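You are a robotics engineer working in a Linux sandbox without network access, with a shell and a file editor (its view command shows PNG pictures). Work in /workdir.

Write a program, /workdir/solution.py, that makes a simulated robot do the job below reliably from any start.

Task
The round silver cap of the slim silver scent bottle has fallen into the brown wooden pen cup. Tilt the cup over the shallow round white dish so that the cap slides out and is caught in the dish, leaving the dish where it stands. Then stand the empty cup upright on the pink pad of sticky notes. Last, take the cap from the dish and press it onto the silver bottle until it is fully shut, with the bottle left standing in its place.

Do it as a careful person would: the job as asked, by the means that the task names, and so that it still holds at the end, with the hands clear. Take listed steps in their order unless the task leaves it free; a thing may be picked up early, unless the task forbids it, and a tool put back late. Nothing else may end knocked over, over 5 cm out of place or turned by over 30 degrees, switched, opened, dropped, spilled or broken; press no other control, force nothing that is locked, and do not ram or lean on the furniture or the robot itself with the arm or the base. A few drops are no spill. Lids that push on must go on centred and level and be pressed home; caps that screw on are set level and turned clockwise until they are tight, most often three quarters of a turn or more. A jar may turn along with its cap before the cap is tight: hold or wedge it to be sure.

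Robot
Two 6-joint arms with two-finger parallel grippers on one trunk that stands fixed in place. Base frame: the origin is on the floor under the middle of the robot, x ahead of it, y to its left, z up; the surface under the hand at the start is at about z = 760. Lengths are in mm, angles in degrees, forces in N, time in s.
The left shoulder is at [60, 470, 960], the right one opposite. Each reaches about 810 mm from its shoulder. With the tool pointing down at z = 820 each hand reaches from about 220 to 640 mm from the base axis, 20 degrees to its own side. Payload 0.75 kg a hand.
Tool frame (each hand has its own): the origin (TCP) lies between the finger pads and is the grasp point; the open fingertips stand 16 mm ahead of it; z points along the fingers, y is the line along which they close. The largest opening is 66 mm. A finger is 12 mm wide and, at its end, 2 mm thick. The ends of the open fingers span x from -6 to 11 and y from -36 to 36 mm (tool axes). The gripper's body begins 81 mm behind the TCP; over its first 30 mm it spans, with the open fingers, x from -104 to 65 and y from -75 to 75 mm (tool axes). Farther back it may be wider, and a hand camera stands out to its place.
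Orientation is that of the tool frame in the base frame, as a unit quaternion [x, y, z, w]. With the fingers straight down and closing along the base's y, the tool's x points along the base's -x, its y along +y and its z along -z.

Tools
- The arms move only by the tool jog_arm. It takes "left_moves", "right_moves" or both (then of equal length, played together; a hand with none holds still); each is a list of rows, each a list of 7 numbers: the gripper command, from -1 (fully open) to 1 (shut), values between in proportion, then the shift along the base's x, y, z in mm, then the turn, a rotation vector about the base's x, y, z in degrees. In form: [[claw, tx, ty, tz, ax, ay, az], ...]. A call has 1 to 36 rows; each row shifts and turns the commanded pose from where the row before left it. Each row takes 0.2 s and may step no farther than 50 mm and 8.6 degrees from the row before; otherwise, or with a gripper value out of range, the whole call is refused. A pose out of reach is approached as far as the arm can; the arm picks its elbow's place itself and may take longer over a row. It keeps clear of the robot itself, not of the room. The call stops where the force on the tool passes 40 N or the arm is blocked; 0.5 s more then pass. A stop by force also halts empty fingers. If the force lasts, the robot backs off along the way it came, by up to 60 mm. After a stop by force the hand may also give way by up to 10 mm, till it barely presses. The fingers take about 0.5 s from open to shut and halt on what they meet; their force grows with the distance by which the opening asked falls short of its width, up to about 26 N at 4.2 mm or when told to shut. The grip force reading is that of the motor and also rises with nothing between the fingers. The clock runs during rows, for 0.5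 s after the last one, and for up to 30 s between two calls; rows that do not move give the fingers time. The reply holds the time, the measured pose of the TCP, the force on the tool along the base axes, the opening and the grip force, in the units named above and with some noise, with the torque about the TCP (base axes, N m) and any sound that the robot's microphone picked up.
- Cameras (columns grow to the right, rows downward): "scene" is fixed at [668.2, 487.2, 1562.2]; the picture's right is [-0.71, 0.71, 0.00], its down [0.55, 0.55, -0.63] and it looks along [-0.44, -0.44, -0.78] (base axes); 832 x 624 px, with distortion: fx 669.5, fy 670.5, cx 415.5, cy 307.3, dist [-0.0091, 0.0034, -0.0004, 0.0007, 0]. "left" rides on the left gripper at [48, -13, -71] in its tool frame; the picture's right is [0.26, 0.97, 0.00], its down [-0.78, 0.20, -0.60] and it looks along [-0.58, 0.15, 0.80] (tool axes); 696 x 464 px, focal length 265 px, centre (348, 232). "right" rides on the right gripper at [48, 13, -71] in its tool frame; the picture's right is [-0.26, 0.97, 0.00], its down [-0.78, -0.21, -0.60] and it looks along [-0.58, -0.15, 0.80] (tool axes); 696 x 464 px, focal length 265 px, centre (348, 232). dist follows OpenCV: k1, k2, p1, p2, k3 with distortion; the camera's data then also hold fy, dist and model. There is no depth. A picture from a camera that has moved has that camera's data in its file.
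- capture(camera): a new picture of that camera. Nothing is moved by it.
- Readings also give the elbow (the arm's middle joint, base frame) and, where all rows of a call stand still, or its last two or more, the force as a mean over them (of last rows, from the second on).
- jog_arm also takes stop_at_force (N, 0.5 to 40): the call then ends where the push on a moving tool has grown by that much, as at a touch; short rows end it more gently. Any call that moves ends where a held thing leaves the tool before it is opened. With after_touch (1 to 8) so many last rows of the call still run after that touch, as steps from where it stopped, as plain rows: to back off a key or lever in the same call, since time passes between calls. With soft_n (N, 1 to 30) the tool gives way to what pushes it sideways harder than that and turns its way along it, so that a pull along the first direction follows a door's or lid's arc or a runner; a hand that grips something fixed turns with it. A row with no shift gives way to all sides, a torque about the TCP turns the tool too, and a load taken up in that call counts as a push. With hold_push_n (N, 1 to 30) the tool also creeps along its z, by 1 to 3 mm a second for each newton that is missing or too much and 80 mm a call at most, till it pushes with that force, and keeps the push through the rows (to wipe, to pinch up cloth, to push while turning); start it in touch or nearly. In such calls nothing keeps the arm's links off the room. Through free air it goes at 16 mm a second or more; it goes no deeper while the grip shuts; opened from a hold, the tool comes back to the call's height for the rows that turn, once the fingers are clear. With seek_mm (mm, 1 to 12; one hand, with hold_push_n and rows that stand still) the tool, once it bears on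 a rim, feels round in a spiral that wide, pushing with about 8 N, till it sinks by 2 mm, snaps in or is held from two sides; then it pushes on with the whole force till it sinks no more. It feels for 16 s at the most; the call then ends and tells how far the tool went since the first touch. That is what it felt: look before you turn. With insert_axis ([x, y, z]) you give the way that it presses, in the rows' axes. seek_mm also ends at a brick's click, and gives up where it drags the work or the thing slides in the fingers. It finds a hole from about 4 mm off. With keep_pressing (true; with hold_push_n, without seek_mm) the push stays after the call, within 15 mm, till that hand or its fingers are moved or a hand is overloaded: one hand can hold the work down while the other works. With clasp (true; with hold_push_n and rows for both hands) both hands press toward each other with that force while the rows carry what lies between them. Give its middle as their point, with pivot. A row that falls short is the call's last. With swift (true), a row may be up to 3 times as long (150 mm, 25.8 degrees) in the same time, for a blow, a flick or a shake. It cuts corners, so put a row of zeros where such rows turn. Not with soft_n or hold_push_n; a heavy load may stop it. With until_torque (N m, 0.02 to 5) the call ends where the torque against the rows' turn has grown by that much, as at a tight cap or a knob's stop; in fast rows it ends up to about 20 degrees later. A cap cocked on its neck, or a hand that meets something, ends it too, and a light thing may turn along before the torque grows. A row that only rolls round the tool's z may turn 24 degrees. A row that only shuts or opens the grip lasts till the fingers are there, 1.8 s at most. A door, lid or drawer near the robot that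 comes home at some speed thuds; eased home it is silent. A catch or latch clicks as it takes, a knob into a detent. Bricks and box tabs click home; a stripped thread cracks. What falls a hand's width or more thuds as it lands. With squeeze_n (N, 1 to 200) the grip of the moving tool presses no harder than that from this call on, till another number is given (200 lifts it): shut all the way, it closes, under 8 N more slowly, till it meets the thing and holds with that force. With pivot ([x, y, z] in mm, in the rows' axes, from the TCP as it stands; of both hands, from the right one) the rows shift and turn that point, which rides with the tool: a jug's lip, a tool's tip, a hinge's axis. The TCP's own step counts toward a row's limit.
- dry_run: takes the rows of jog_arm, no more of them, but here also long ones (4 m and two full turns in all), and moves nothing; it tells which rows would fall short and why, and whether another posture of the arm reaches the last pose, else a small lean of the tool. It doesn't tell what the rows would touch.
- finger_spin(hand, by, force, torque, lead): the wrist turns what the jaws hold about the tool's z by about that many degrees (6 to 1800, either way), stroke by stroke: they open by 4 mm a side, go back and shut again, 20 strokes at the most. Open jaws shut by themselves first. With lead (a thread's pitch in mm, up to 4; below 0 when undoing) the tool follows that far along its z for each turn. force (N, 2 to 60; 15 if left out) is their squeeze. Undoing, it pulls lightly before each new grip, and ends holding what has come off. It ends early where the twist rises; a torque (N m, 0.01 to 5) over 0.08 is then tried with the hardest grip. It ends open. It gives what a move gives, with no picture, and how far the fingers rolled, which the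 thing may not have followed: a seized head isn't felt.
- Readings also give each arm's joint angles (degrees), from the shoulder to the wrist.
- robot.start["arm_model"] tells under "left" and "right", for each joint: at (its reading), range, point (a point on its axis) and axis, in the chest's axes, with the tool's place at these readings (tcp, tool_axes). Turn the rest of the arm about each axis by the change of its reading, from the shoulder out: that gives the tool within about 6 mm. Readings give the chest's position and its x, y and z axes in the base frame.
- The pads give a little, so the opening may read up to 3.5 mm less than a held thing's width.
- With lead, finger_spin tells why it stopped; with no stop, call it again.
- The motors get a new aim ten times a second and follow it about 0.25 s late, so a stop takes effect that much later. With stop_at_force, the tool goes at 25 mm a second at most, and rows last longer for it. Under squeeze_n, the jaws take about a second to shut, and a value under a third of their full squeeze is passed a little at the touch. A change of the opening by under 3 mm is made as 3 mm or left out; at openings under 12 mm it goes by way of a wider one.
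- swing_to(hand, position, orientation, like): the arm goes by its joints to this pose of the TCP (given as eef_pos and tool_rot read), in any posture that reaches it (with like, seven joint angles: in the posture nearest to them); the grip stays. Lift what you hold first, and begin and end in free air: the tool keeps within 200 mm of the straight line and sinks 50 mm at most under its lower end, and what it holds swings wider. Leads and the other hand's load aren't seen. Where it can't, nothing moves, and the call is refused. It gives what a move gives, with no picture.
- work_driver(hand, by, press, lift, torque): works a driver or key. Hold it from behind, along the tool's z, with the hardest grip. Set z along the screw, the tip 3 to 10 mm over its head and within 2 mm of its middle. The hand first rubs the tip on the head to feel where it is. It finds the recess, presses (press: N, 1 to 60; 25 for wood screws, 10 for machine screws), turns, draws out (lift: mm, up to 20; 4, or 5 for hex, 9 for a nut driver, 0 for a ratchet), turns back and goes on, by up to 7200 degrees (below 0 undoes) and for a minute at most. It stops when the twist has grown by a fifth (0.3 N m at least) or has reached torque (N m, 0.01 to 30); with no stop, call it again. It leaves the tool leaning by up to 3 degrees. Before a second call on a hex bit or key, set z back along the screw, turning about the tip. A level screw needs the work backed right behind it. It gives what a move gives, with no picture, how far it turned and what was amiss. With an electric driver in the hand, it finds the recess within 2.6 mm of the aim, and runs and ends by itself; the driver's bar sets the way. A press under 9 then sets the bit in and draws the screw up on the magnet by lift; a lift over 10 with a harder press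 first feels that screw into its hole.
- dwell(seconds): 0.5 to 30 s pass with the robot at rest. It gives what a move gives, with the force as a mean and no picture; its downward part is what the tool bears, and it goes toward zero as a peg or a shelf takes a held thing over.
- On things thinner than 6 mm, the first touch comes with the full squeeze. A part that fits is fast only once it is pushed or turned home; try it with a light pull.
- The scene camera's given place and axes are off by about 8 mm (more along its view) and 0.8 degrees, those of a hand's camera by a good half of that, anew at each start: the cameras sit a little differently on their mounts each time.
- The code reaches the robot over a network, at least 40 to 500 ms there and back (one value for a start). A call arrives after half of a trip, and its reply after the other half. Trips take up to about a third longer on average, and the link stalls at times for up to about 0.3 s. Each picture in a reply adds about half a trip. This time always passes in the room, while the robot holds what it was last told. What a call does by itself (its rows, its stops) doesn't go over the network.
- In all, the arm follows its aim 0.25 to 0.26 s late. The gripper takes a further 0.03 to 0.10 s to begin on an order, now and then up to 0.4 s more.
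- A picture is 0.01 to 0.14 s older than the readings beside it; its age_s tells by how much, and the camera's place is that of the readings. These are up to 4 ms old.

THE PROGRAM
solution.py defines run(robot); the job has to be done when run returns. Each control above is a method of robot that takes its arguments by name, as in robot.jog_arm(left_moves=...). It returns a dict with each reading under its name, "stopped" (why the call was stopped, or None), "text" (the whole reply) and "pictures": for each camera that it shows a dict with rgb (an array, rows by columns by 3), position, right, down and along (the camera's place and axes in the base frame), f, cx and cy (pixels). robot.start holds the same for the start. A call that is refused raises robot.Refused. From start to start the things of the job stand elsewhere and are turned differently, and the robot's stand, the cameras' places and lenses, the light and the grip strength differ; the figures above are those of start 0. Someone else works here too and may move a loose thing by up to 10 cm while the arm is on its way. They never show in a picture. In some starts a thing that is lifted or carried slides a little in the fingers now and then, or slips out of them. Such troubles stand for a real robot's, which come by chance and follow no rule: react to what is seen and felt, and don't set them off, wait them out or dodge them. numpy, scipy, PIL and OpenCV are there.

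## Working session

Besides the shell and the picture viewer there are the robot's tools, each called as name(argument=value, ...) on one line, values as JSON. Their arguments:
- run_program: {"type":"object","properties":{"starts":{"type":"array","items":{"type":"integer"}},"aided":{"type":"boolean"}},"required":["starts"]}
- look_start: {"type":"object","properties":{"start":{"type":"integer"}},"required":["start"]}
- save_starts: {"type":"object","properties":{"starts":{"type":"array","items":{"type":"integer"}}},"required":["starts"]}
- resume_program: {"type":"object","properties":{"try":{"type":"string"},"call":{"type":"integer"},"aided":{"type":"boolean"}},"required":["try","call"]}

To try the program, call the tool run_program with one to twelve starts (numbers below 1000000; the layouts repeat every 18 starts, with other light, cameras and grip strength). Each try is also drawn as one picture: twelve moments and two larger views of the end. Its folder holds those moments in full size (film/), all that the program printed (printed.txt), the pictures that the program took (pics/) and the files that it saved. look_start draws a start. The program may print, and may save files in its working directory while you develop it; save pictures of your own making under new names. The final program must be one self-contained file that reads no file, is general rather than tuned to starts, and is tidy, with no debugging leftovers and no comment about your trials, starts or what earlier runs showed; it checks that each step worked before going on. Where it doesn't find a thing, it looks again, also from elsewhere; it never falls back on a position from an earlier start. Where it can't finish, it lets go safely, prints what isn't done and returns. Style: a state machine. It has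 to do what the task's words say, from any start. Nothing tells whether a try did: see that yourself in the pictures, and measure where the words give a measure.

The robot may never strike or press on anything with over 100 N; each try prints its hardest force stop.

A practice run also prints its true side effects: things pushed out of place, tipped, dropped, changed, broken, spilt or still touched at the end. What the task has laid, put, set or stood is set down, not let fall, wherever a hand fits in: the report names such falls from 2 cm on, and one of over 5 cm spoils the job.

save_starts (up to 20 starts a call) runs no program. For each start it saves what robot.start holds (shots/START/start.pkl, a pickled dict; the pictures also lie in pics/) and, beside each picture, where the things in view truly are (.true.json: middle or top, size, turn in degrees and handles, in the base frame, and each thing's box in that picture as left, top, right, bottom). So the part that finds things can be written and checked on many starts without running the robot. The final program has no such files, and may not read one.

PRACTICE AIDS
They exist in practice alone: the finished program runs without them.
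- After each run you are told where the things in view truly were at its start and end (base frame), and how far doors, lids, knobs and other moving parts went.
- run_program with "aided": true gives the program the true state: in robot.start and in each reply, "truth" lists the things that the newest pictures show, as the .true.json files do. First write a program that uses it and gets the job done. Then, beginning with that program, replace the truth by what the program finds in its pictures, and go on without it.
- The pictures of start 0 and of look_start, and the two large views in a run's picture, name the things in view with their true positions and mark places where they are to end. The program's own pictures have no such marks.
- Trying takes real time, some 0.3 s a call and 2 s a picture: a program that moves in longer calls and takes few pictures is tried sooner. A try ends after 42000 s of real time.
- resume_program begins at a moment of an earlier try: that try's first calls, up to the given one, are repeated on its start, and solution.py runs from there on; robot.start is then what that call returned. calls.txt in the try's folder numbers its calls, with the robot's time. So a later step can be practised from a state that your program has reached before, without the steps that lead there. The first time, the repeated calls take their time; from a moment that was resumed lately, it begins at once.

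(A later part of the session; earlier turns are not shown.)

run_program(starts=[15,21,35,41,33,44,53,20], aided=true)

```text
start 15: the program ran to its end; ended at 358 s after 197 calls; force stops 0; side effects: none; picture: runs/044_start15/film.png
truly, at the start (base frame, mm): wooden pen cup middle [443.0, 166.0, 812.0], turned 102.0 degrees; trinket dish middle [468.0, 6.0, 772.0], turned -1.0 degrees; sticky notes middle [396.0, 339.0, 765.0], turned -74.0 degrees; silver scent bottle middle [404.0, -95.0, 819.0], turned 124.0 degrees; mobile phone middle [575.0, 425.0, 765.0], turned 76.0 degrees; power bank middle [565.0, 525.0, 771.0], turned 108.0 degrees; mug middle [645.0, -330.0, 807.0], turned -80.0 degrees
truly, at the end (base frame, mm): wooden pen cup middle [399.0, 339.0, 822.0], turned 146.0 degrees; trinket dish middle [468.0, 6.0, 772.0], turned -1.0 degrees; sticky notes middle [396.0, 339.0, 765.0], turned -74.0 degrees; silver scent bottle middle [404.0, -95.0, 819.0], turned 124.0 degrees; teaspoon middle [540.0, -370.0, 767.0], turned -78.0 degrees; power bank middle [565.0, 525.0, 771.0], turned 108.0 degrees; mobile phone middle [575.0, 425.0, 765.0], turned 76.0 degrees; silver bottle cap middle [404.0, -95.0, 886.0], turned -53.0 degrees
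truly, parts that move: dial turns from 0 (shut) to 355 (open) degrees: 0 at the start, 0 to 0 on the way, 0 at the end; kettle switch turns from 0 (shut) to 14 (open) degrees: 0 at the start, 0 to 0 on the way, 0 at the end
+++

start 21: the program ran to its end; ended at 317 s after 170 calls; force stops 0; side effects: none; picture: runs/044_start21/film.png
truly, at the start (base frame, mm): wooden pen cup middle [423.0, 146.0, 812.0], turned -29.0 degrees; trinket dish middle [466.0, -8.0, 772.0], turned 115.0 degrees; sticky notes middle [443.0, 295.0, 765.0], turned -97.0 degrees; silver scent bottle middle [471.0, -178.0, 819.0], turned -50.0 degrees; silver bottle cap middle [423.0, 146.0, 787.0], turned -29.0 degrees
truly, at the end (base frame, mm): wooden pen cup middle [447.0, 292.0, 822.0], turned 48.0 degrees; trinket dish middle [466.0, -8.0, 772.0], turned 115.0 degrees; sticky notes middle [443.0, 295.0, 765.0], turned -97.0 degrees; silver scent bottle middle [473.0, -178.0, 819.0], turned -50.0 degrees; silver bottle cap middle [473.0, -178.0, 886.0], turned 90.0 degrees; teaspoon middle [590.0, -420.0, 767.0], turned -78.0 degrees
truly, parts that move: dial turns from 0 (shut) to 355 (open) degrees: 0 at the start, 0 to 0 on the way, 0 at the end; kettle switch turns from 0 (shut) to 14 (open) degrees: 0 at the start, 0 to 0 on the way, 0 at the end
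+++

start 35: the program ran to its end; ended at 409 s after 222 calls; force stops 0; side effects: none; picture: runs/044_start35/film.png
truly, at the start (base frame, mm): wooden pen cup middle [397.0, 133.0, 812.0], turned -86.0 degrees; trinket dish middle [472.0, -9.0, 772.0], turned -107.0 degrees; sticky notes middle [457.0, 238.0, 765.0], turned -90.0 degrees; silver scent bottle middle [420.0, -122.0, 819.0], turned 131.0 degrees; silver bottle cap middle [397.0, 133.0, 787.0], turned -86.0 degrees; mobile phone middle [575.0, 425.0, 765.0], turned 76.0 degrees; mug middle [645.0, -330.0, 807.0], turned -80.0 degrees; teaspoon middle [540.0, -370.0, 767.0], turned -78.0 degrees; creased handkerchief middle [718.0, 97.0, 777.0], its own corners [[576.0, 235.0, 778.0], [578.0, -24.0, 780.0], [843.0, -30.0, 777.0], [841.0, 229.0, 781.0]], 100% lying open; table ironing board middle [715.0, 100.0, 768.0], turned -90.0 degrees
truly, at the end (base frame, mm): wooden pen cup middle [464.0, 234.0, 822.0], turned -33.0 degrees; trinket dish middle [471.0, -7.0, 772.0], turned -107.0 degrees; sticky notes middle [457.0, 238.0, 765.0], turned -90.0 degrees; silver scent bottle middle [421.0, -121.0, 819.0], turned 130.0 degrees; teaspoon middle [540.0, -370.0, 767.0], turned -78.0 degrees; silver bottle cap middle [421.0, -121.0, 886.0], turned 160.0 degrees; power bank middle [565.0, 525.0, 771.0], turned 108.0 degrees; mobile phone middle [575.0, 425.0, 765.0], turned 76.0 degrees; lid middle [720.0, -510.0, 970.0], turned -90.0 degrees
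truly, parts that move: dial turns from 0 (shut) to 355 (open) degrees: 0 at the start, 0 to 0 on the way, 0 at the end; kettle switch turns from 0 (shut) to 14 (open) degrees: 0 at the start, 0 to 0 on the way, 0 at the end; kettle lid turns from 0 (shut) to 82 (open) degrees: -0 at the start, -0 to -0 on the way, -0 at the end
+++

start 41: the program ran to its end; ended at 879 s after 304 calls; force stops 0; side effects: chrome scent/cap tipped; wood cup is still touched; picture: runs/044_start41/film.png
truly, at the start (base frame, mm): wooden pen cup middle [479.0, 24.0, 812.0], turned -53.0 degrees; trinket dish middle [406.0, -117.0, 772.0], turned -71.0 degrees; sticky notes middle [458.0, 144.0, 765.0], turned -135.0 degrees; silver scent bottle middle [514.0, -184.0, 819.0], turned -45.0 degrees; silver bottle cap middle [479.0, 24.0, 787.0], turned -53.0 degrees; mobile phone middle [625.0, 275.0, 765.0], turned 76.0 degrees
truly, at the end (base frame, mm): wooden pen cup middle [289.0, 464.0, 1034.0], turned -178.0 degrees; trinket dish middle [406.0, -117.0, 772.0], turned -70.0 degrees; sticky notes middle [458.0, 144.0, 765.0], turned -135.0 degrees; silver scent bottle middle [514.0, -184.0, 819.0], turned -45.0 degrees; index card middle [595.0, 505.0, 761.0], turned -82.0 degrees; insulating tape middle [575.0, 625.0, 769.0], turned -90.0 degrees
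truly, parts that move: kitchen scale tare button slides from 0 (shut) to 2 (open) mm: -0 at the start, -0 to -0 on the way, -0 at the end
Setback in take_cup: the cup is not where it was. Setback in take_cup: the cup is not where it was. Setback in put_cup_down: the left arm cannot make a straight move. Setback in take_cup: the cup is not where it was. Setback in reach_cup: the cup has not been found. Setback in take_cup: the cup is not where it was. Setback in take_cup: the cup is not where it was. Setback in reach_cup: the cup has not been found. Giving up: reach_cup has been tried too often. +Not done: Not done:

start 33: the program ran to its end; ended at 362 s after 207 calls; force stops 0; side effects: none; picture: runs/044_start33/film.png
truly, at the start (base frame, mm): wooden pen cup middle [443.0, 166.0, 812.0], turned 102.0 degrees; trinket dish middle [468.0, 6.0, 772.0], turned -1.0 degrees; sticky notes middle [396.0, 339.0, 765.0], turned -74.0 degrees; silver scent bottle middle [404.0, -95.0, 819.0], turned 124.0 degrees
truly, at the end (base frame, mm): wooden pen cup middle [400.0, 336.0, 822.0], turned 114.0 degrees; trinket dish middle [468.0, 6.0, 772.0], turned -1.0 degrees; sticky notes middle [396.0, 339.0, 765.0], turned -74.0 degrees; silver scent bottle middle [403.0, -96.0, 819.0], turned 125.0 degrees; teaspoon middle [540.0, -370.0, 767.0], turned -78.0 degrees; power bank middle [565.0, 525.0, 771.0], turned 108.0 degrees; mobile phone middle [575.0, 425.0, 765.0], turned 76.0 degrees; silver bottle cap middle [403.0, -96.0, 886.0], turned -51.0 degrees
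truly, parts that move: dial turns from 0 (shut) to 355 (open) degrees: 0 at the start, 0 to 0 on the way, 0 at the end; kettle switch turns from 0 (shut) to 14 (open) degrees: 0 at the start, 0 to 0 on the way, 0 at the end; kettle lid turns from 0 (shut) to 82 (open) degrees: -0 at the start, -0 to -0 on the way, -0 at the end; kitchen scale tare button slides from 0 (shut) to 2 (open) mm: -0 at the start, -0 to -0 on the way, -0 at the end; iron heat dial turns from 0 (shut) to 270 (open) degrees: 0 at the start, 0 to 0 on the way, 0 at the end; spray bottle trigger turns from 0 (shut) to 20 (open) degrees: -0 at the start, -0 to -0 on the way, -0 at the end
+++

start 44: the program ran to its end; ended at 301 s after 170 calls; force stops 0; side effects: none; picture: runs/044_start44/film.png
truly, at the start (base frame, mm): wooden pen cup middle [608.0, 241.0, 812.0], turned 174.0 degrees; trinket dish middle [498.0, 70.0, 772.0], turned -82.0 degrees; sticky notes middle [496.0, 363.0, 765.0], turned -142.0 degrees; silver scent bottle middle [436.0, -60.0, 819.0], turned -161.0 degrees
truly, at the end (base frame, mm): wooden pen cup middle [496.0, 364.0, 822.0], turned 153.0 degrees; trinket dish middle [498.0, 70.0, 772.0], turned -82.0 degrees; sticky notes middle [496.0, 363.0, 765.0], turned -142.0 degrees; silver scent bottle middle [437.0, -59.0, 819.0], turned -162.0 degrees
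truly, parts that move: dial turns from 0 (shut) to 355 (open) degrees: 0 at the start, 0 to 0 on the way, 0 at the end
+++

start 53: the program ran to its end; ended at 534 s after 283 calls; force stops 0; side effects: none; picture: runs/044_start53/film.png
truly, at the start (base frame, mm): wooden pen cup middle [397.0, 133.0, 812.0], turned -86.0 degrees; trinket dish middle [472.0, -9.0, 772.0], turned -108.0 degrees; sticky notes middle [457.0, 238.0, 765.0], turned -90.0 degrees; silver scent bottle middle [420.0, -122.0, 819.0], turned 130.0 degrees; silver bottle cap middle [397.0, 133.0, 787.0], turned -86.0 degrees; mobile phone middle [575.0, 425.0, 765.0], turned 76.0 degrees; mug middle [645.0, -330.0, 807.0], turned -80.0 degrees; teaspoon middle [540.0, -370.0, 767.0], turned -78.0 degrees; creased handkerchief middle [718.0, 97.0, 777.0], its own corners [[576.0, 235.0, 778.0], [578.0, -24.0, 780.0], [843.0, -30.0, 777.0], [841.0, 229.0, 781.0]], 100% lying open; table ironing board middle [715.0, 100.0, 768.0], turned -90.0 degrees
truly, at the end (base frame, mm): wooden pen cup middle [459.0, 236.0, 822.0], turned -50.0 degrees; trinket dish middle [472.0, -9.0, 772.0], turned -108.0 degrees; sticky notes middle [457.0, 238.0, 765.0], turned -90.0 degrees; silver scent bottle middle [420.0, -122.0, 819.0], turned 130.0 degrees; teaspoon middle [540.0, -370.0, 767.0], turned -78.0 degrees; silver bottle cap middle [420.0, -122.0, 886.0], turned -14.0 degrees
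truly, parts that move: dial turns from 0 (shut) to 355 (open) degrees: 0 at the start, 0 to 0 on the way, 0 at the end; kettle switch turns from 0 (shut) to 14 (open) degrees: 0 at the start, 0 to 0 on the way, 0 at the end; kettle lid turns from 0 (shut) to 82 (open) degrees: -0 at the start, -0 to -0 on the way, -0 at the end; iron heat dial turns from 0 (shut) to 270 (open) degrees: 0 at the start, 0 to 0 on the way, 0 at the end; spray bottle trigger turns from 0 (shut) to 20 (open) degrees: -0 at the start, -0 to -0 on the way, -0 at the end; desk fan vanes turns from 0 (shut) to 180 (open) degrees: 0 at the start, 0 to 0 on the way, 0 at the end
+++

start 20: the program ran to its end; ended at 984 s after 573 calls; force stops 0; side effects: none; picture: runs/044_start20/film.png
truly, at the start (base frame, mm): wooden pen cup middle [422.0, 152.0, 812.0], turned -168.0 degrees; trinket dish middle [495.0, 41.0, 772.0], turned -1.0 degrees; sticky notes middle [561.0, 240.0, 765.0], turned 6.0 degrees; silver scent bottle middle [429.0, -139.0, 819.0], turned -4.0 degrees; silver bottle cap middle [422.0, 152.0, 787.0], turned -168.0 degrees; mobile phone middle [625.0, 375.0, 765.0], turned 76.0 degrees; power bank middle [615.0, 475.0, 771.0], turned 108.0 degrees; grey lead plug middle [741.0, 338.0, 763.0], turned 113.0 degrees
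truly, at the end (base frame, mm): wooden pen cup middle [564.0, 238.0, 822.0], turned 170.0 degrees; trinket dish middle [495.0, 40.0, 772.0], turned -3.0 degrees; sticky notes middle [561.0, 240.0, 765.0], turned 5.0 degrees; silver scent bottle middle [430.0, -137.0, 819.0], turned -3.0 degrees; silver bottle cap middle [430.0, -137.0, 886.0], turned -38.0 degrees; teaspoon middle [590.0, -420.0, 767.0], turned -78.0 degrees
truly, parts that move: dial turns from 0 (shut) to 355 (open) degrees: 0 at the start, 0 to 0 on the way, 0 at the end; spray bottle trigger turns from 0 (shut) to 20 (open) degrees: -0 at the start, -0 to -0 on the way, -0 at the end; kettle switch turns from 0 (shut) to 14 (open) degrees: 0 at the start, 0 to 0 on the way, 0 at the end; kettle lid turns from 0 (shut) to 82 (open) degrees: -0 at the start, -0 to -0 on the way, -0 at the end
Setback in lay_cap: the left arm cannot make a straight move. Setback in press_cap: the cap is not seen on the bottle. Setback in press_cap: the cap is not seen on the bottle. Setback in press_cap: the cap is not on the bottle. +++
```

```bash
cd /workdir/dev; for s in 41 20 53 35; do python3 sm.py 44_$s | fold -w 230; done
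```

```text
044_start41: [l e95. s9 p31] TAKE_CUP@10 (cup1.00 load1.19) [l e71. s4 p-6] SLID8/5@27 (load1.32) [l e87. s1 p36] (load1.21) [r e85. s12 p31] TAKE_CUP@52 (cup0.43) !!Setback in take_cup: the cup is not where it was. RECOVER@62 [r 
e71. s3 p41] TAKE_CUP@72 (cup1.10 load1.23) [r e116. s4 p-16] SLID32/54@91 (load0.98) [r e73. s1 p88] <pped@103> (load1.06) [r e105. s7 p35] MOVED['cup'] [r e101. s3 p41] TAKE_CUP@113 (cup0.41) !!Setback in take_cup: the cup is no
t where it was. RECOVER@124 [r e110. s8 p35] TAKE_CUP@131 (cup1.08 load1.13) [r e118. s4 p-9] (load1.17) POUR@148 (load1.18) g0.98 [r e115. s1 p35] SLID11/2@168 (load1.27) [r e116. s1 p37] (load1.17) [l e108. s12 p31] TAKE_CUP@191
 (cup0.99 load1.29) [l e122. s11 p31] SLID36/53@207 (load0.81) [l e62. s1 p88] (load0.99) !!Setback in put_cup_down: the left arm cannot make a straight move. RECOVER@221 [l e73. s127 p80] find-cup0.26 [l e114. s114 p80] [l e133. 
s107 p80] find-cup0.22 [l e96. s3 p47] TAKE_CUP@234 (cup0.48) !!Setback in take_cup: the cup is not where it was. RECOVER@235 [r e106. s117 p80] [r e53. s131 p80] find-cup0.21 [l e133. s107 p80] !!Setback in reach_cup: the cup has
 not been found. RECOVER@246 [r e106. s117 p80] [r e53. s131 p80] [l e133. s107 p80] find-cup0.39 [l e78. s2 p54] TAKE_CUP@260 (cup0.39) !!Setback in take_cup: the cup is not where it was. RECOVER@261 [r e106. s117 p80] [r e53. s1
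31 p80] find-cup0.18 [l e133. s107 p80] find-cup0.19 [l e102. s5 p48] TAKE_CUP@275 (cup0.44) !!Setback in take_cup: the cup is not where it was. RECOVER@276 [r e106. s117 p80] [r e53. s131 p80] find-cup0.19 [l e133. s107 p80] !!Se
tback in reach_cup: the cup has not been found. RECOVER@287 [r e106. s117 p80] [r e53. s131 p80] [l e133. s107 p80] find-cup0.20 !!Giving up: reach_cup has been tried too often. !!Not done: standing the cup on the pad !!Not done: 
pressing the cap home on the bottle

044_start20: [l e109. s8 p35] TAKE_CUP@9 (cup1.14 load1.29) [l e88. s4 p-9] (load1.30) POUR@28 <thud@38> (load1.29) g0.93 [l e109. s11 p34] (load1.16) STAND_CUP@49 (load1.11 pad0.96 stood1.24) FIND_CAP@62 [l e72. s31 p72] (dish0.8
7 cap0.89) [l e77. s1 p46] TAKE_CAP@68 SLID5/10@86 (cap0.57 load0.61) LAY_CAP@86 [l e54. s2 p72] SLID3/16@88 (load0.51 dish0.99) !!Setback in lay_cap: the left arm cannot make a straight move. RECOVER@88 LAY_CAP@91 [l e59. s4 p64]
 SLID4/11@94 SLID4/14@98 (load0.45 dish0.91) FIND_CAP@104 [l e83. s25 p58] (dish0.96 cap0.42) [l e87. s25 p58] (dish0.87 cap0.69) [l e59. s1 p73] TAKE_CAP@111 (cap0.65 load0.78) [l e69. s20 p1] (load0.73 bottle0.56) POST_WATCHER@1
29 [r e118. s20 p40] (post0.62) (load0.76 bottle0.80 cross0.55) HOOK_CAP@138 (load0.63 bottle0.58 cross0.56) hk-0.2 [ 3. -3. 118.] t15 b0 (load0.67 bottle0.55 cross0.68) HOOK_CAP@174 (load0.64 bottle0.54 cross0.61) hk-1.6 [ 5. -3.
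 117.] t14 b0 (load0.65 bottle0.63 cross0.69) HOOK_CAP@224 (load0.66 bottle0.64 cross0.61) hk-3.4 [ 3. -3. 115.] t13 b0 (load0.62 bottle0.51 cross0.62) HOOK_CAP@274 (load0.63 bottle0.61 cross0.61) hk-0.6 [ 5. -2. 118.] t13 b0 (loa
d0.66 bottle0.66 cross0.69) HOOK_CAP@324 (load0.66 bottle0.63 cross0.58) hk-5.1 [ 4. -1. 113.] t15 b1 <thud@392> [r e80. s49 p86] PRESS_CAP@401 (capped0.40) !!Setback in press_cap: the cap is not seen on the bottle. RECOVER@405 [r
 e80. s49 p86] PRESS_CAP@411 (capped0.40) !!Setback in press_cap: the cap is not seen on the bottle. RECOVER@415 [r e80. s49 p86] PRESS_CAP@421 (capped0.43) !!Setback in press_cap: the cap is not on the bottle. RECOVER@422 FIND_CA
P@426 [l e73. s31 p72] (dish0.93) [l e86. s25 p58] (dish0.85) [l e93. s20 p45] (dish0.93) SEARCH_TABLE@434 g0.50 [l e65. s28 p45] (cap0.39) [l e64. s37 p45] (cap0.59) [r e61. s-5 p50] TAKE_CAP@445 SLID28/175@465 (cap0.33 load0.59)
 LAY_CAP@465 [r e65. s1 p55] (load0.57 dish0.86) FIND_CAP@478 [l e75. s31 p72] (dish0.70 cap0.70) [l e58. s0 p70] TAKE_CAP@483 (cap0.62 load0.75) [l e75. s40 p1] (load0.63 bottle0.62) POST_WATCHER@501 [r e129. s14 p40] (post0.55) 
(load0.65 bottle0.93 cross0.56) HOOK_CAP@509 (load0.60 bottle0.74 cross0.53) hk-5.5 [ 3. -4. 113.] t16 b0 [r e80. s49 p86] PRESS_CAP@549 <snap@562> (capped0.85)

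044_start53: [l e116. s8 p35] TAKE_CUP@10 (cup0.99 load1.07) [l e85. s4 p-11] (load1.04) POUR@26 <thud@40> (load1.03) g0.94 [l e131. s11 p35] SLID9/7@49 (load1.22) [l e126. s11 p42] (load1.25) STAND_CUP@52 (load1.10 pad0.95 stood1
.18) FIND_CAP@63 [l e65. s31 p72] (dish0.62 cap0.73) [l e65. s2 p59] TAKE_CAP@69 (cap0.74 load0.90) LAY_CAP@82 [l e71. s2 p44] <pped@90> <pped@91> (load0.64 dish0.83) FIND_CAP@93 [l e67. s31 p72] (dish0.67 cap0.77) [l e81. s25 p58
] (dish0.81 cap0.66) [l e88. s20 p45] (dish0.85 cap0.69) [l e62. s1 p63] TAKE_CAP@106 (cap0.64 load0.89) LAY_CAP@121 [l e55. s-0 p71] <pped@128> (load0.80 dish0.91) FIND_CAP@131 [l e69. s31 p72] (dish0.70 cap0.66) [l e81. s25 p58]
 (dish0.77 cap0.59) [l e58. s0 p70] TAKE_CAP@137 (cap0.52 load0.76) [l e78. s59 p12] (load0.73 bottle0.75) POST_WATCHER@152 [r e115. s22 p40] (post0.60) (load0.63 bottle0.66 cross0.53) HOOK_CAP@161 (load0.62 bottle0.72 cross0.48) 
hk-1.3 [ 5. -6. 118.] t15 b0 (load0.69 bottle0.77 cross0.56) HOOK_CAP@208 (load0.60 bottle0.75 cross0.51) hk-5. [ 4. -4. 112.] t21 b2 [r e76. s49 p86] PRESS_CAP@246 <snap@266> (capped0.81)

044_start35: [l e116. s8 p35] TAKE_CUP@10 (cup1.03 load1.23) [l e84. s4 p-10] (load1.22) POUR@25 <thud@38> (load1.24) g0.96 [l e131. s11 p34] (load1.21) STAND_CUP@49 (load1.17 pad0.75 stood1.23) FIND_CAP@59 [l e64. s31 p72] (dish0
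.77 cap0.79) [l e58. s0 p64] TAKE_CAP@65 (cap0.74 load0.88) LAY_CAP@76 [l e55. s1 p72] (load0.81 dish0.93) FIND_CAP@87 [l e67. s31 p72] (dish0.85 cap0.74) [l e70. s-2 p45] TAKE_CAP@91 (cap0.90 load0.83) LAY_CAP@105 [l e80. s3 p40]
 SLID17/28@110 SLID4/2@117 <pped@118> (load0.79 dish0.80) FIND_CAP@121 [l e68. s31 p72] (dish0.85 cap1.00) [l e82. s25 p58] (dish0.86 cap0.70) [l e88. s20 p45] (dish0.94 cap0.68) [r e60. s10 p47] TAKE_CAP@135 (cap0.67 load0.69) [r
 e109. s67 p46] (load0.83 bottle0.93) POST_WATCHER@149 [l e88. s35 p40] (post0.54) (load0.85 bottle0.85) HOOK_CAP@155 (load0.72 bottle0.80 cross0.34) hk-5.6 [ 1. 4. 110.] t16 b1 [r e83. s47 p78] PRESS_CAP@188 <snap@210> (capped0.8
0)
```

```bash
cd /workdir/dev; cut -c1-180 ../runs/044_start41/dbg.txt | grep -v "^[0-9]* moved \[\]" | head -150
```

```text
-- begin 0 0.0
1 mount 1.33 [-2.1 -3.   4.3] | 
3 mount 1.38 [ 4.   5.8 -2.8] | 
-- survey 4 8.8
5 find cup <1.18/1.00 [502.8  38.2 758.4] h-162 t1> <0.42/1.00 [513.4  42.5 759.2] h-18 t0> | 
5 find dish <0.97/1.00 [ 430.  -102.1  757.9] h-51 t0> <0.62/1.00 [448.9 -92.9 759.1] h-105 t0> | 
5 find pad <0.83/1.00 [483.3 155.8 759.4] h-137 t0> <0.40/1.00 [472.9 168.  760.2] h26 t0> | 
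5 find bottle <0.68/1.00 [ 537.9 -169.7  757.8] h-165 t1> <0.37/1.00 [498.2 -78.6 760.1] h-40 t0> | 
-- reach_cup 5 8.8
5 plan left [ 41.  44.  95. -30. -20.  22.] spare 9 pitch 31  | 
-- take_cup 10 21.7
11 cup <1.22/0.74 [459.    8.6 764.1] h168 t3> [-43.7 -29.6   4.1] [-0.5 -2.7 -4.5] | cup [479.0, 24.0, 812.0] t0
15 cup <1.16/1.00 [462.6   8.  765.4] h171 t3> [ 3.6 -0.6  1.3] [ 0.1 -0.3 -0.3] | cup [479.0, 24.0, 812.0] t0
17 cup <1.00/1.00 [464.8   9.2 764.3] h173 t4> [ 2.2  1.2 -1. ] [-0.1 -0.6  2.6] | cup [479.0, 24.0, 812.0] t0
19 cup <1.25/0.75 [466.5  10.9 764.8] h178 t3> [1.7 1.7 0.5] [ 0.4  0.3 -1.3] | cup [479.0, 24.0, 812.0] t0
23 load <1.19/0.56 [467.8  12.5 776.2] h-176 t3> [ 0.3  0.4 -0.7] [ 0.4  0.1 -0. ] 57.00 | cup [481.0, 25.0, 825.0] t1
-- reach_dish 23 37.7
23 plan left [ 57.  57.  71. 154.  47.   9.] spare 4 pitch -6  | 
27 load <1.32/0.49 [ 302.  -206.1  857. ] h45 t50> [-8.2  0.4 -0.5] [-0.2 -5.  -0.3] 55.40 | cup [345.0, -174.0, 898.0] t54
-- reach_dish 27 47.2
-- put_cup_down 27 47.2
27 plan left [ 39.  47.  87. -90. -31.  63.] spare 1 pitch 36 heading=-78 lean=0 | 
   [REFUSED swing_to it found no way there; nothing moved [ 57.3  37.6   0.   86.9  47.4  -3.  -25.5] ]
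   [REFUSED swing_to it found no way there; nothing moved [ 56.1  36.5   0.   89.   35.   -5.3 -17.4] ]
   [REFUSED swing_to it found no way there; nothing moved [54.8 35.4  0.  91.1 22.7 -7.6 -9.4] ]
32 load <1.29/0.47 [377.7  35.3 806.5] h59 t2> [ 1.1 -0.2  0.3] [-0.1 -0.1  0. ] 55.40 | cup [399.0, 45.0, 859.0] t3
34 load <1.29/0.47 [377.7  35.4 806.4] h59 t2> [ 0.2  0.  -0. ] [-0.1 -0.  -0.1] 55.40 | cup [399.0, 45.0, 859.0] t3
38 load <1.33/0.48 [466.7  10.7 781.7] h-133 t0> [-1.  -0.3 -0.4] [ 0.  -0.   0.2] 55.40 | cup [487.0, 19.0, 837.0] t1
41 load <1.21/0.48 [466.5  10.6 771.1] h99 t0> [-0.1  0.1  0.4] [ 0.1 -0.   0.1] 55.40 | cup [487.0, 20.0, 826.0] t2
42 down [-0.4 -0.9 -1.6] [-10.6, 9.4, 8.3] | cup [487.0, 19.0, 813.0] t2 pad [458.0, 144.0, 765.0] t0 cap [409.0, 41.0, 834.0] t3
-- reach_cup 44 84.3
44 plan right [ 54.  49.  85.  55. -18. -44.] spare 12 pitch 31  | 
-- take_cup 52 103.3
53 cup <1.24/0.89 [499.   -7.5 762.3] h-67 t4> [ 14.7 -31.2   2.3] [ 4.1  1.8 -0. ] | cup [486.0, 18.0, 812.0] t0
56 cup <1.16/1.00 [501.8  -1.9 767.1] h-71 t5> [2.8 5.6 4.7] [ 0.7  0.  -1.4] | cup [486.0, 18.0, 812.0] t0
59 cup <1.04/0.94 [503.2   4.7 766.2] h-71 t5> [ 1.4  6.5 -0.9] [ -0.3   1.3 -14.1] | cup [490.0, 22.0, 812.0] t0
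62 cup <0.43/0.90 [506.9   2.  765.2] h-82 t6> [ 3.6 -2.7 -0.9] [  0.1   0.8 -19.1] | cup [507.0, 28.0, 812.0] t0
Setback in take_cup: the cup is not where it was.
-- recover 62 116.8
-- survey 67 129.6
68 find cup <1.15/1.00 [530.8   9.1 757.7] h-165 t1> <0.36/1.00 [516.   -1.3 758.9] h128 t1> | 
-- reach_cup 68 129.6
68 plan right [ 42.  52.  71.  55.  16. -66.] spare 3 pitch 41  | 
-- take_cup 72 143.7
73 cup <1.19/1.00 [527.2   9.7 767.6] h-55 t5> [-3.6  0.6  7.6] [ 3.5  2.9 -7.9] | cup [507.0, 28.0, 812.0] t0
75 cup <1.18/0.98 [521.8  11.4 766.6] h-57 t5> [-5.4  1.7 -1. ] [0.5 0.  1.1] | cup [507.0, 28.0, 812.0] t0
78 cup <1.10/0.96 [519.7  14.7 767.3] h-57 t5> [-2.2  3.3  0.7] [ 0.1  0.2 -1.1] | cup [507.0, 28.0, 812.0] t0
85 cup <1.15/0.80 [522.3  18.5 768.8] h-61 t6> [2.7 3.8 1.5] [ 0.4  0.3 -5. ] | cup [512.0, 29.0, 812.0] t0
89 load <1.23/0.53 [520.6  14.3 781.6] h-52 t3> [-1.2 -1.7 -0.6] [ 3.  -0.1  0.1] 56.00 | cup [512.0, 25.0, 826.0] t3
-- reach_dish 89 165.3
89 plan right [ 32.  40. 116. 141.  87.   6.] spare 4 pitch -16  | 
91 load <0.98/1.00 [379.5  -1.  880.5] h-112 t66> [-23.2   0.2  31.5] [-24.5 -45.3 -53.6] 59.20 | cup [346.0, -31.0, 897.0] t65
-- put_cup_down 91 173.7
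91 plan right [55. 41. 73.  2. 65. 72.] spare 1 pitch 88 heading=-18 lean=0 | 
93 load <1.07/0.74 [ 277.1 -103.9  795.9] h134 t1> [-0.1  0.5  0.3] [-0.   0.1  0. ] 58.90 | cup [281.0, -106.0, 844.0] t5
95 load <1.06/0.74 [ 277.1 -103.9  795.9] h133 t1> [0. 0. 0.] [ 0.   0.  -0.1] 58.90 | cup [281.0, -106.0, 844.0] t5
99 load <1.14/0.73 [342.2 -39.5 783.2] h-161 t0> [-0.4  0.2 -1.2] [-0.  -0.3  0.1] 58.90 | cup [345.0, -41.0, 831.0] t5
102 load <1.17/0.74 [339.2 -39.6 770.6] h-111 t0> [ 0.6 -0.4  0.7] [0.2 0.1 0. ] 58.90 | cup [342.0, -42.0, 818.0] t5
   [call 103 jog_arm stopped in row 5 (right hand): the force on the tool changed by as much as was asked; the commanded pose now lies on the row's line, as far along as the tool g
104 down [-1.7  1.   4.5] [5.0, 6.1, 8.3] | cup [341.0, -41.0, 814.0] t2 pad [458.0, 144.0, 765.0] t0 cap [275.0, -116.0, 819.0] t5
-- reach_cup 106 206.9
106 plan right [  41.   38.  105.   88.   46. -133.] spare 7 pitch 35  | 
110 find cup <0.95/1.00 [358.5 -52.3 758.2] h-170 t1> <0.56/1.00 [365.1 -48.8 759.8] h-149 t0> | 
110 moved ['cup'] | cup [341.0, -43.0, 812.0] t0 dish [406.0, -117.0, 772.0] t0 pad [458.0, 144.0, 765.0] t0 bottle [514.0, -184.0, 819.0] t0 cap [334.0, -52.0, 787.0] t0
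-- reach_cup 110 219.7
110 plan right [  39.   38.  101.   75.   45. -123.] spare 3 pitch 41  | 
-- take_cup 113 224.1
114 cup <1.01/1.00 [365.1 -42.3 773. ] h-50 t3> [ 6.7 10.  13. ] [ 2.5  2.4 -8. ] | cup [341.0, -43.0, 812.0] t0
117 cup <0.80/0.99 [359.9 -42.5 767.9] h-55 t5> [-5.3 -0.2 -5.1] [ 2.  -0.5 17.3] | cup [341.0, -43.0, 812.0] t0
121 cup <0.82/1.00 [355.7 -39.9 772.6] h-43 t4> [-4.1  2.6  4.7] [ -1.7   1.6 -16.7] | cup [341.0, -43.0, 812.0] t0
124 cup <0.41/0.59 [354.  -37.8 774.7] h-59 t6> [-1.7  2.1  2.1] [ 1.9 -0.4  0.9] | cup [341.0, -21.0, 812.0] t0
Setback in take_cup: the cup is not where it was.
-- recover 124 239.7
-- survey 127 250.1
128 find cup <1.08/1.00 [356.  -17.6 757.4] h-162 t1> <0.27/1.00 [340.5 -46.5 759.9] h138 t1> | 
-- reach_cup 128 250.1
128 plan right [  48.   36.  110.  123.   29. -145.] spare 8 pitch 35  | 
-- take_cup 131 260.0
132 cup <1.26/1.00 [364.2 -33.9 764.5] h-36 t4> [  8.2 -16.3   4.5] [ 1.9  3.  -7.6] | cup [341.0, -21.0, 812.0] t0
135 cup <1.23/1.00 [361.2 -34.  764.1] h-41 t4> [-3.  -0.  -0.4] [ 0.6  0.2 -0.3] | cup [341.0, -21.0, 812.0] t0
137 cup <1.18/0.96 [357.9 -32.9 764.3] h-35 t4> [-3.3  1.   0.1] [-0.5  0.2 -0.9] | cup [341.0, -21.0, 812.0] t0
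139 cup <1.08/0.78 [354.5 -31.9 764.5] h-31 t4> [-3.4  1.1  0.2] [-0.3  0.1 -0.7] | cup [341.0, -21.0, 812.0] t0
145 load <1.13/0.72 [355.7 -35.6 781.7] h-29 t4> [ 1.6 -0.4 -0.8] [-0.6  0.6 -0.2] 57.00 | cup [343.0, -24.0, 830.0] t0
-- reach_dish 145 276.5
145 plan right [ 32.  38. 118. 138.  82.   5.] spare 4 pitch -9  | 
147 load <1.17/0.67 [328.1 -39.9 863.3] h-45 t49> [-0.2  0.3 -0.1] [ 0.7 -0.9 -0. ] 57.00 | cup [338.0, -52.0, 894.0] t45
-- pour 148 281.2
151 tilt 90 | cup [352.0, -47.0, 847.0] t86 cap [325.0, -47.0, 875.0] t80 dish [406.0, -117.0, 772.0] t0
156 tilt 130 | cup [401.0, -58.0, 872.0] t128 cap [325.0, -47.0, 875.0] t80 dish [406.0, -117.0, 772.0] t0
160 tilt 153 | cup [396.0, -81.0, 909.0] t152 cap [379.0, -118.0, 786.0] t108 dish [406.0, -117.0, 772.0] t0
162 load <1.18/0.69 [326.7 -44.2 888.6] h-40 t49> [-0.5 -0.3 -0.3] [-0.   0.4 -0.2] 57.00 | cup [340.0, -55.0, 917.0] t45
-- check_dish 162 330.3
164 glitter 0.98 | cap [379.0, -118.0, 786.0] t108 dish [406.0, -117.0, 772.0] t0
-- reach_pad 164 336.9
-- put_cup_down 164 336.9
164 plan right [ 49.  34. 115. -41. -28.  25.] spare 1 pitch 35 heading=71 lean=0 | 
168 load <1.27/0.53 [266.2 -42.  803.2] h-120 t3> [-10.7   0.3  -2.8] [ 0.9 -2.5  0.3] 54.40 | cup [250.0, -35.0, 847.0] t4
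-- put_cup_down 168 345.4
168 plan right [ 56.  34. 116.  -2. -22.   2.] spare 1 pitch 37 heading=56 lean=0 | 
170 load <1.21/0.53 [ 396.2 -110.2  798.6] h52 t3> [-0.  -1.2 -0.9] [ 0.1  2.7 -0. ] 54.40 | cup [386.0, -96.0, 843.0] t7
172 load <1.19/0.53 [ 396.9 -110.7  798.6] h55 t3> [ 0.  -0.9 -0. ] [ 0.2  0.1 -0.1] 54.40 | cup [387.0, -96.0, 843.0] t7
177 load <1.28/0.54 [353.1 -30.7 783.2] h-25 t0> [ 0.1  1.2 -0.9] [-0.2  0.3  0.2] 54.40 | cup [338.0, -17.0, 828.0] t5
180 load <1.17/0.54 [353.4 -31.3 769.5] h27 t1> [0.2 0.4 0.9] [ 0.3 -0.   0.2] 54.40 | cup [339.0, -18.0, 815.0] t5
181 down [2.7 3.3 8.2] [-7.5, -10.2, 15.9] | cup [341.0, -16.0, 814.0] t4 pad [458.0, 144.0, 765.0] t0 cap [398.0, -125.0, 780.0] t90
-- reach_cup 183 374.5
183 plan left [ 55.  39. 108. -21. -26.  13.] spare 12 pitch 31  | 
-- take_cup 191 392.2
192 cup <1.26/0.72 [320.9 -31.  764.8] h156 t2> [-42.2 -15.    4.8] [-1.1 -2.2  4.1] | cup [343.0, -19.0, 812.0] t0
195 cup <1.20/1.00 [326.7 -32.5 766.9] h161 t3> [ 5.8 -1.6  2.1] [ 0.  -0.8 -0.6] | cup [343.0, -19.0, 812.0] t0
198 cup <0.99/1.00 [328.6 -31.4 765.5] h163 t3> [ 1.9  1.1 -1.4] [ 0.  -0.1  1. ] | cup [343.0, -19.0, 812.0] t0
201 cup <1.25/0.71 [330.3 -30.1 765. ] h166 t4> [ 1.7  1.3 -0.4] [ 0.1 -0.2  0.6] | cup [343.0, -19.0, 812.0] t0
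205 load <1.29/0.56 [330.6 -30.9 781.1] h168 t3> [ 0.2  0.5 -0.3] [0.5 0.1 0.3] 57.00 | cup [343.0, -20.0, 828.0] t0
-- reach_pad 205 409.4
205 plan left [ 42.  31. 122.   0. -32.  -0.] spare 11 pitch 31 heading=-42 lean=0 | 
207 load <0.81/1.00 [393.5  64.3 813.1] h137 t58> [-24.5  -1.8  36. ] [ 32.5 -52.7  52.7] 59.50 | cup [372.0, 105.0, 836.0] t56
-- put_cup_down 207 414.8
207 plan left [ 60.  47.  62.   1.  69. -75.] spare 1 pitch 88 heading=-134 lean=0 | 
211 load <1.03/0.65 [309.1  79.4 801.1] h54 t3> [-1.2  1.8 -2.8] [-1.4 -1.4 -0.2] 58.60 | cup [309.0, 87.0, 854.0] t7
213 load <1.04/0.65 [308.8  79.2 801.1] h53 t3> [-0.3 -0.1  0.1] [ 0.  -0.2 -0. ] 58.60 | cup [309.0, 87.0, 854.0] t7
216 load <0.99/0.67 [338.8  -0.2 781.5] h18 t1> [-1.9 -0.  -0.1] [ 0.2 -1.2 -0.1] 58.60 | cup [339.0, 7.0, 834.0] t4
219 load <1.00/0.65 [339.7   0.8 769.2] h-166 t0> [ 0.1 -0.8  0.2] [ 0.1  0.  -0.1] 58.60 | cup [339.0, 8.0, 821.0] t3
220 down [-0.3 -1.4  0.4] [-2.3, 1.8, 7.0] | cup [340.0, 6.0, 814.0] t2 pad [458.0, 144.0, 765.0] t0 cap [398.0, -125.0, 780.0] t90
Setback in put_cup_down: the left arm cannot make a straight move.
-- recover 221 441.6
-- survey 224 453.2
225 find cup | 
225 plan left [53. 26. 73. -0. 71. -0.] spare 127 pitch 80  | 
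227 find cup <0.26/0.99 [372.4  21.8 760.7] h10 t3> <0.22/1.00 [ 488.7 -114.   759.7] h-0 t0> | 
227 plan left [ 39.  -4. 114.  -0.  59.   0.] spare 114 pitch 80  | 
229 find cup | 
229 plan left [ 15. -23. 133.  -0.  60.  -0.] spare 107 pitch 80  | 
231 find cup <0.22/1.00 [373.8 392.9 760.7] h-116 t1> <0.18/1.00 [379.8 422.9 762.9] h-91 t1> | 
-- reach_cup 231 496.3
231 plan left [-6. 39. 96. 66. 38. 22.] spare 3 pitch 47  | 
-- take_cup 234 513.9
235 cup <0.48/1.00 [577.9 415.5 801.9] h90 t91> [-17.8  45.5  10.2] [ -3.9 -12.3  -1.3] | cup [564.0, 418.0, 840.0] t27
Setback in take_cup: the cup is not where it was.
-- recover 235 513.9
-- survey 238 525.8
239 find cup | 
239 plan right [ 44.   3. 106.   0.  61.   0.] spare 117 pitch 80  | 
241 find cup | 
241 plan right [56. 38. 53.  0. 79.  0.] spare 131 pitch 80  | 
243 find cup <0.21/1.00 [732.7 691.5 758.4] h-108 t1> | 
243 plan left [ 15. -23. 133.  -0.  60.  -0.] spare 107 pitch 80  | 
246 find cup | 
-- reach_cup 246 574.5
Setback in reach_cup: the cup has not been found.
-- recover 246 574.5
-- survey 249 591.5
```

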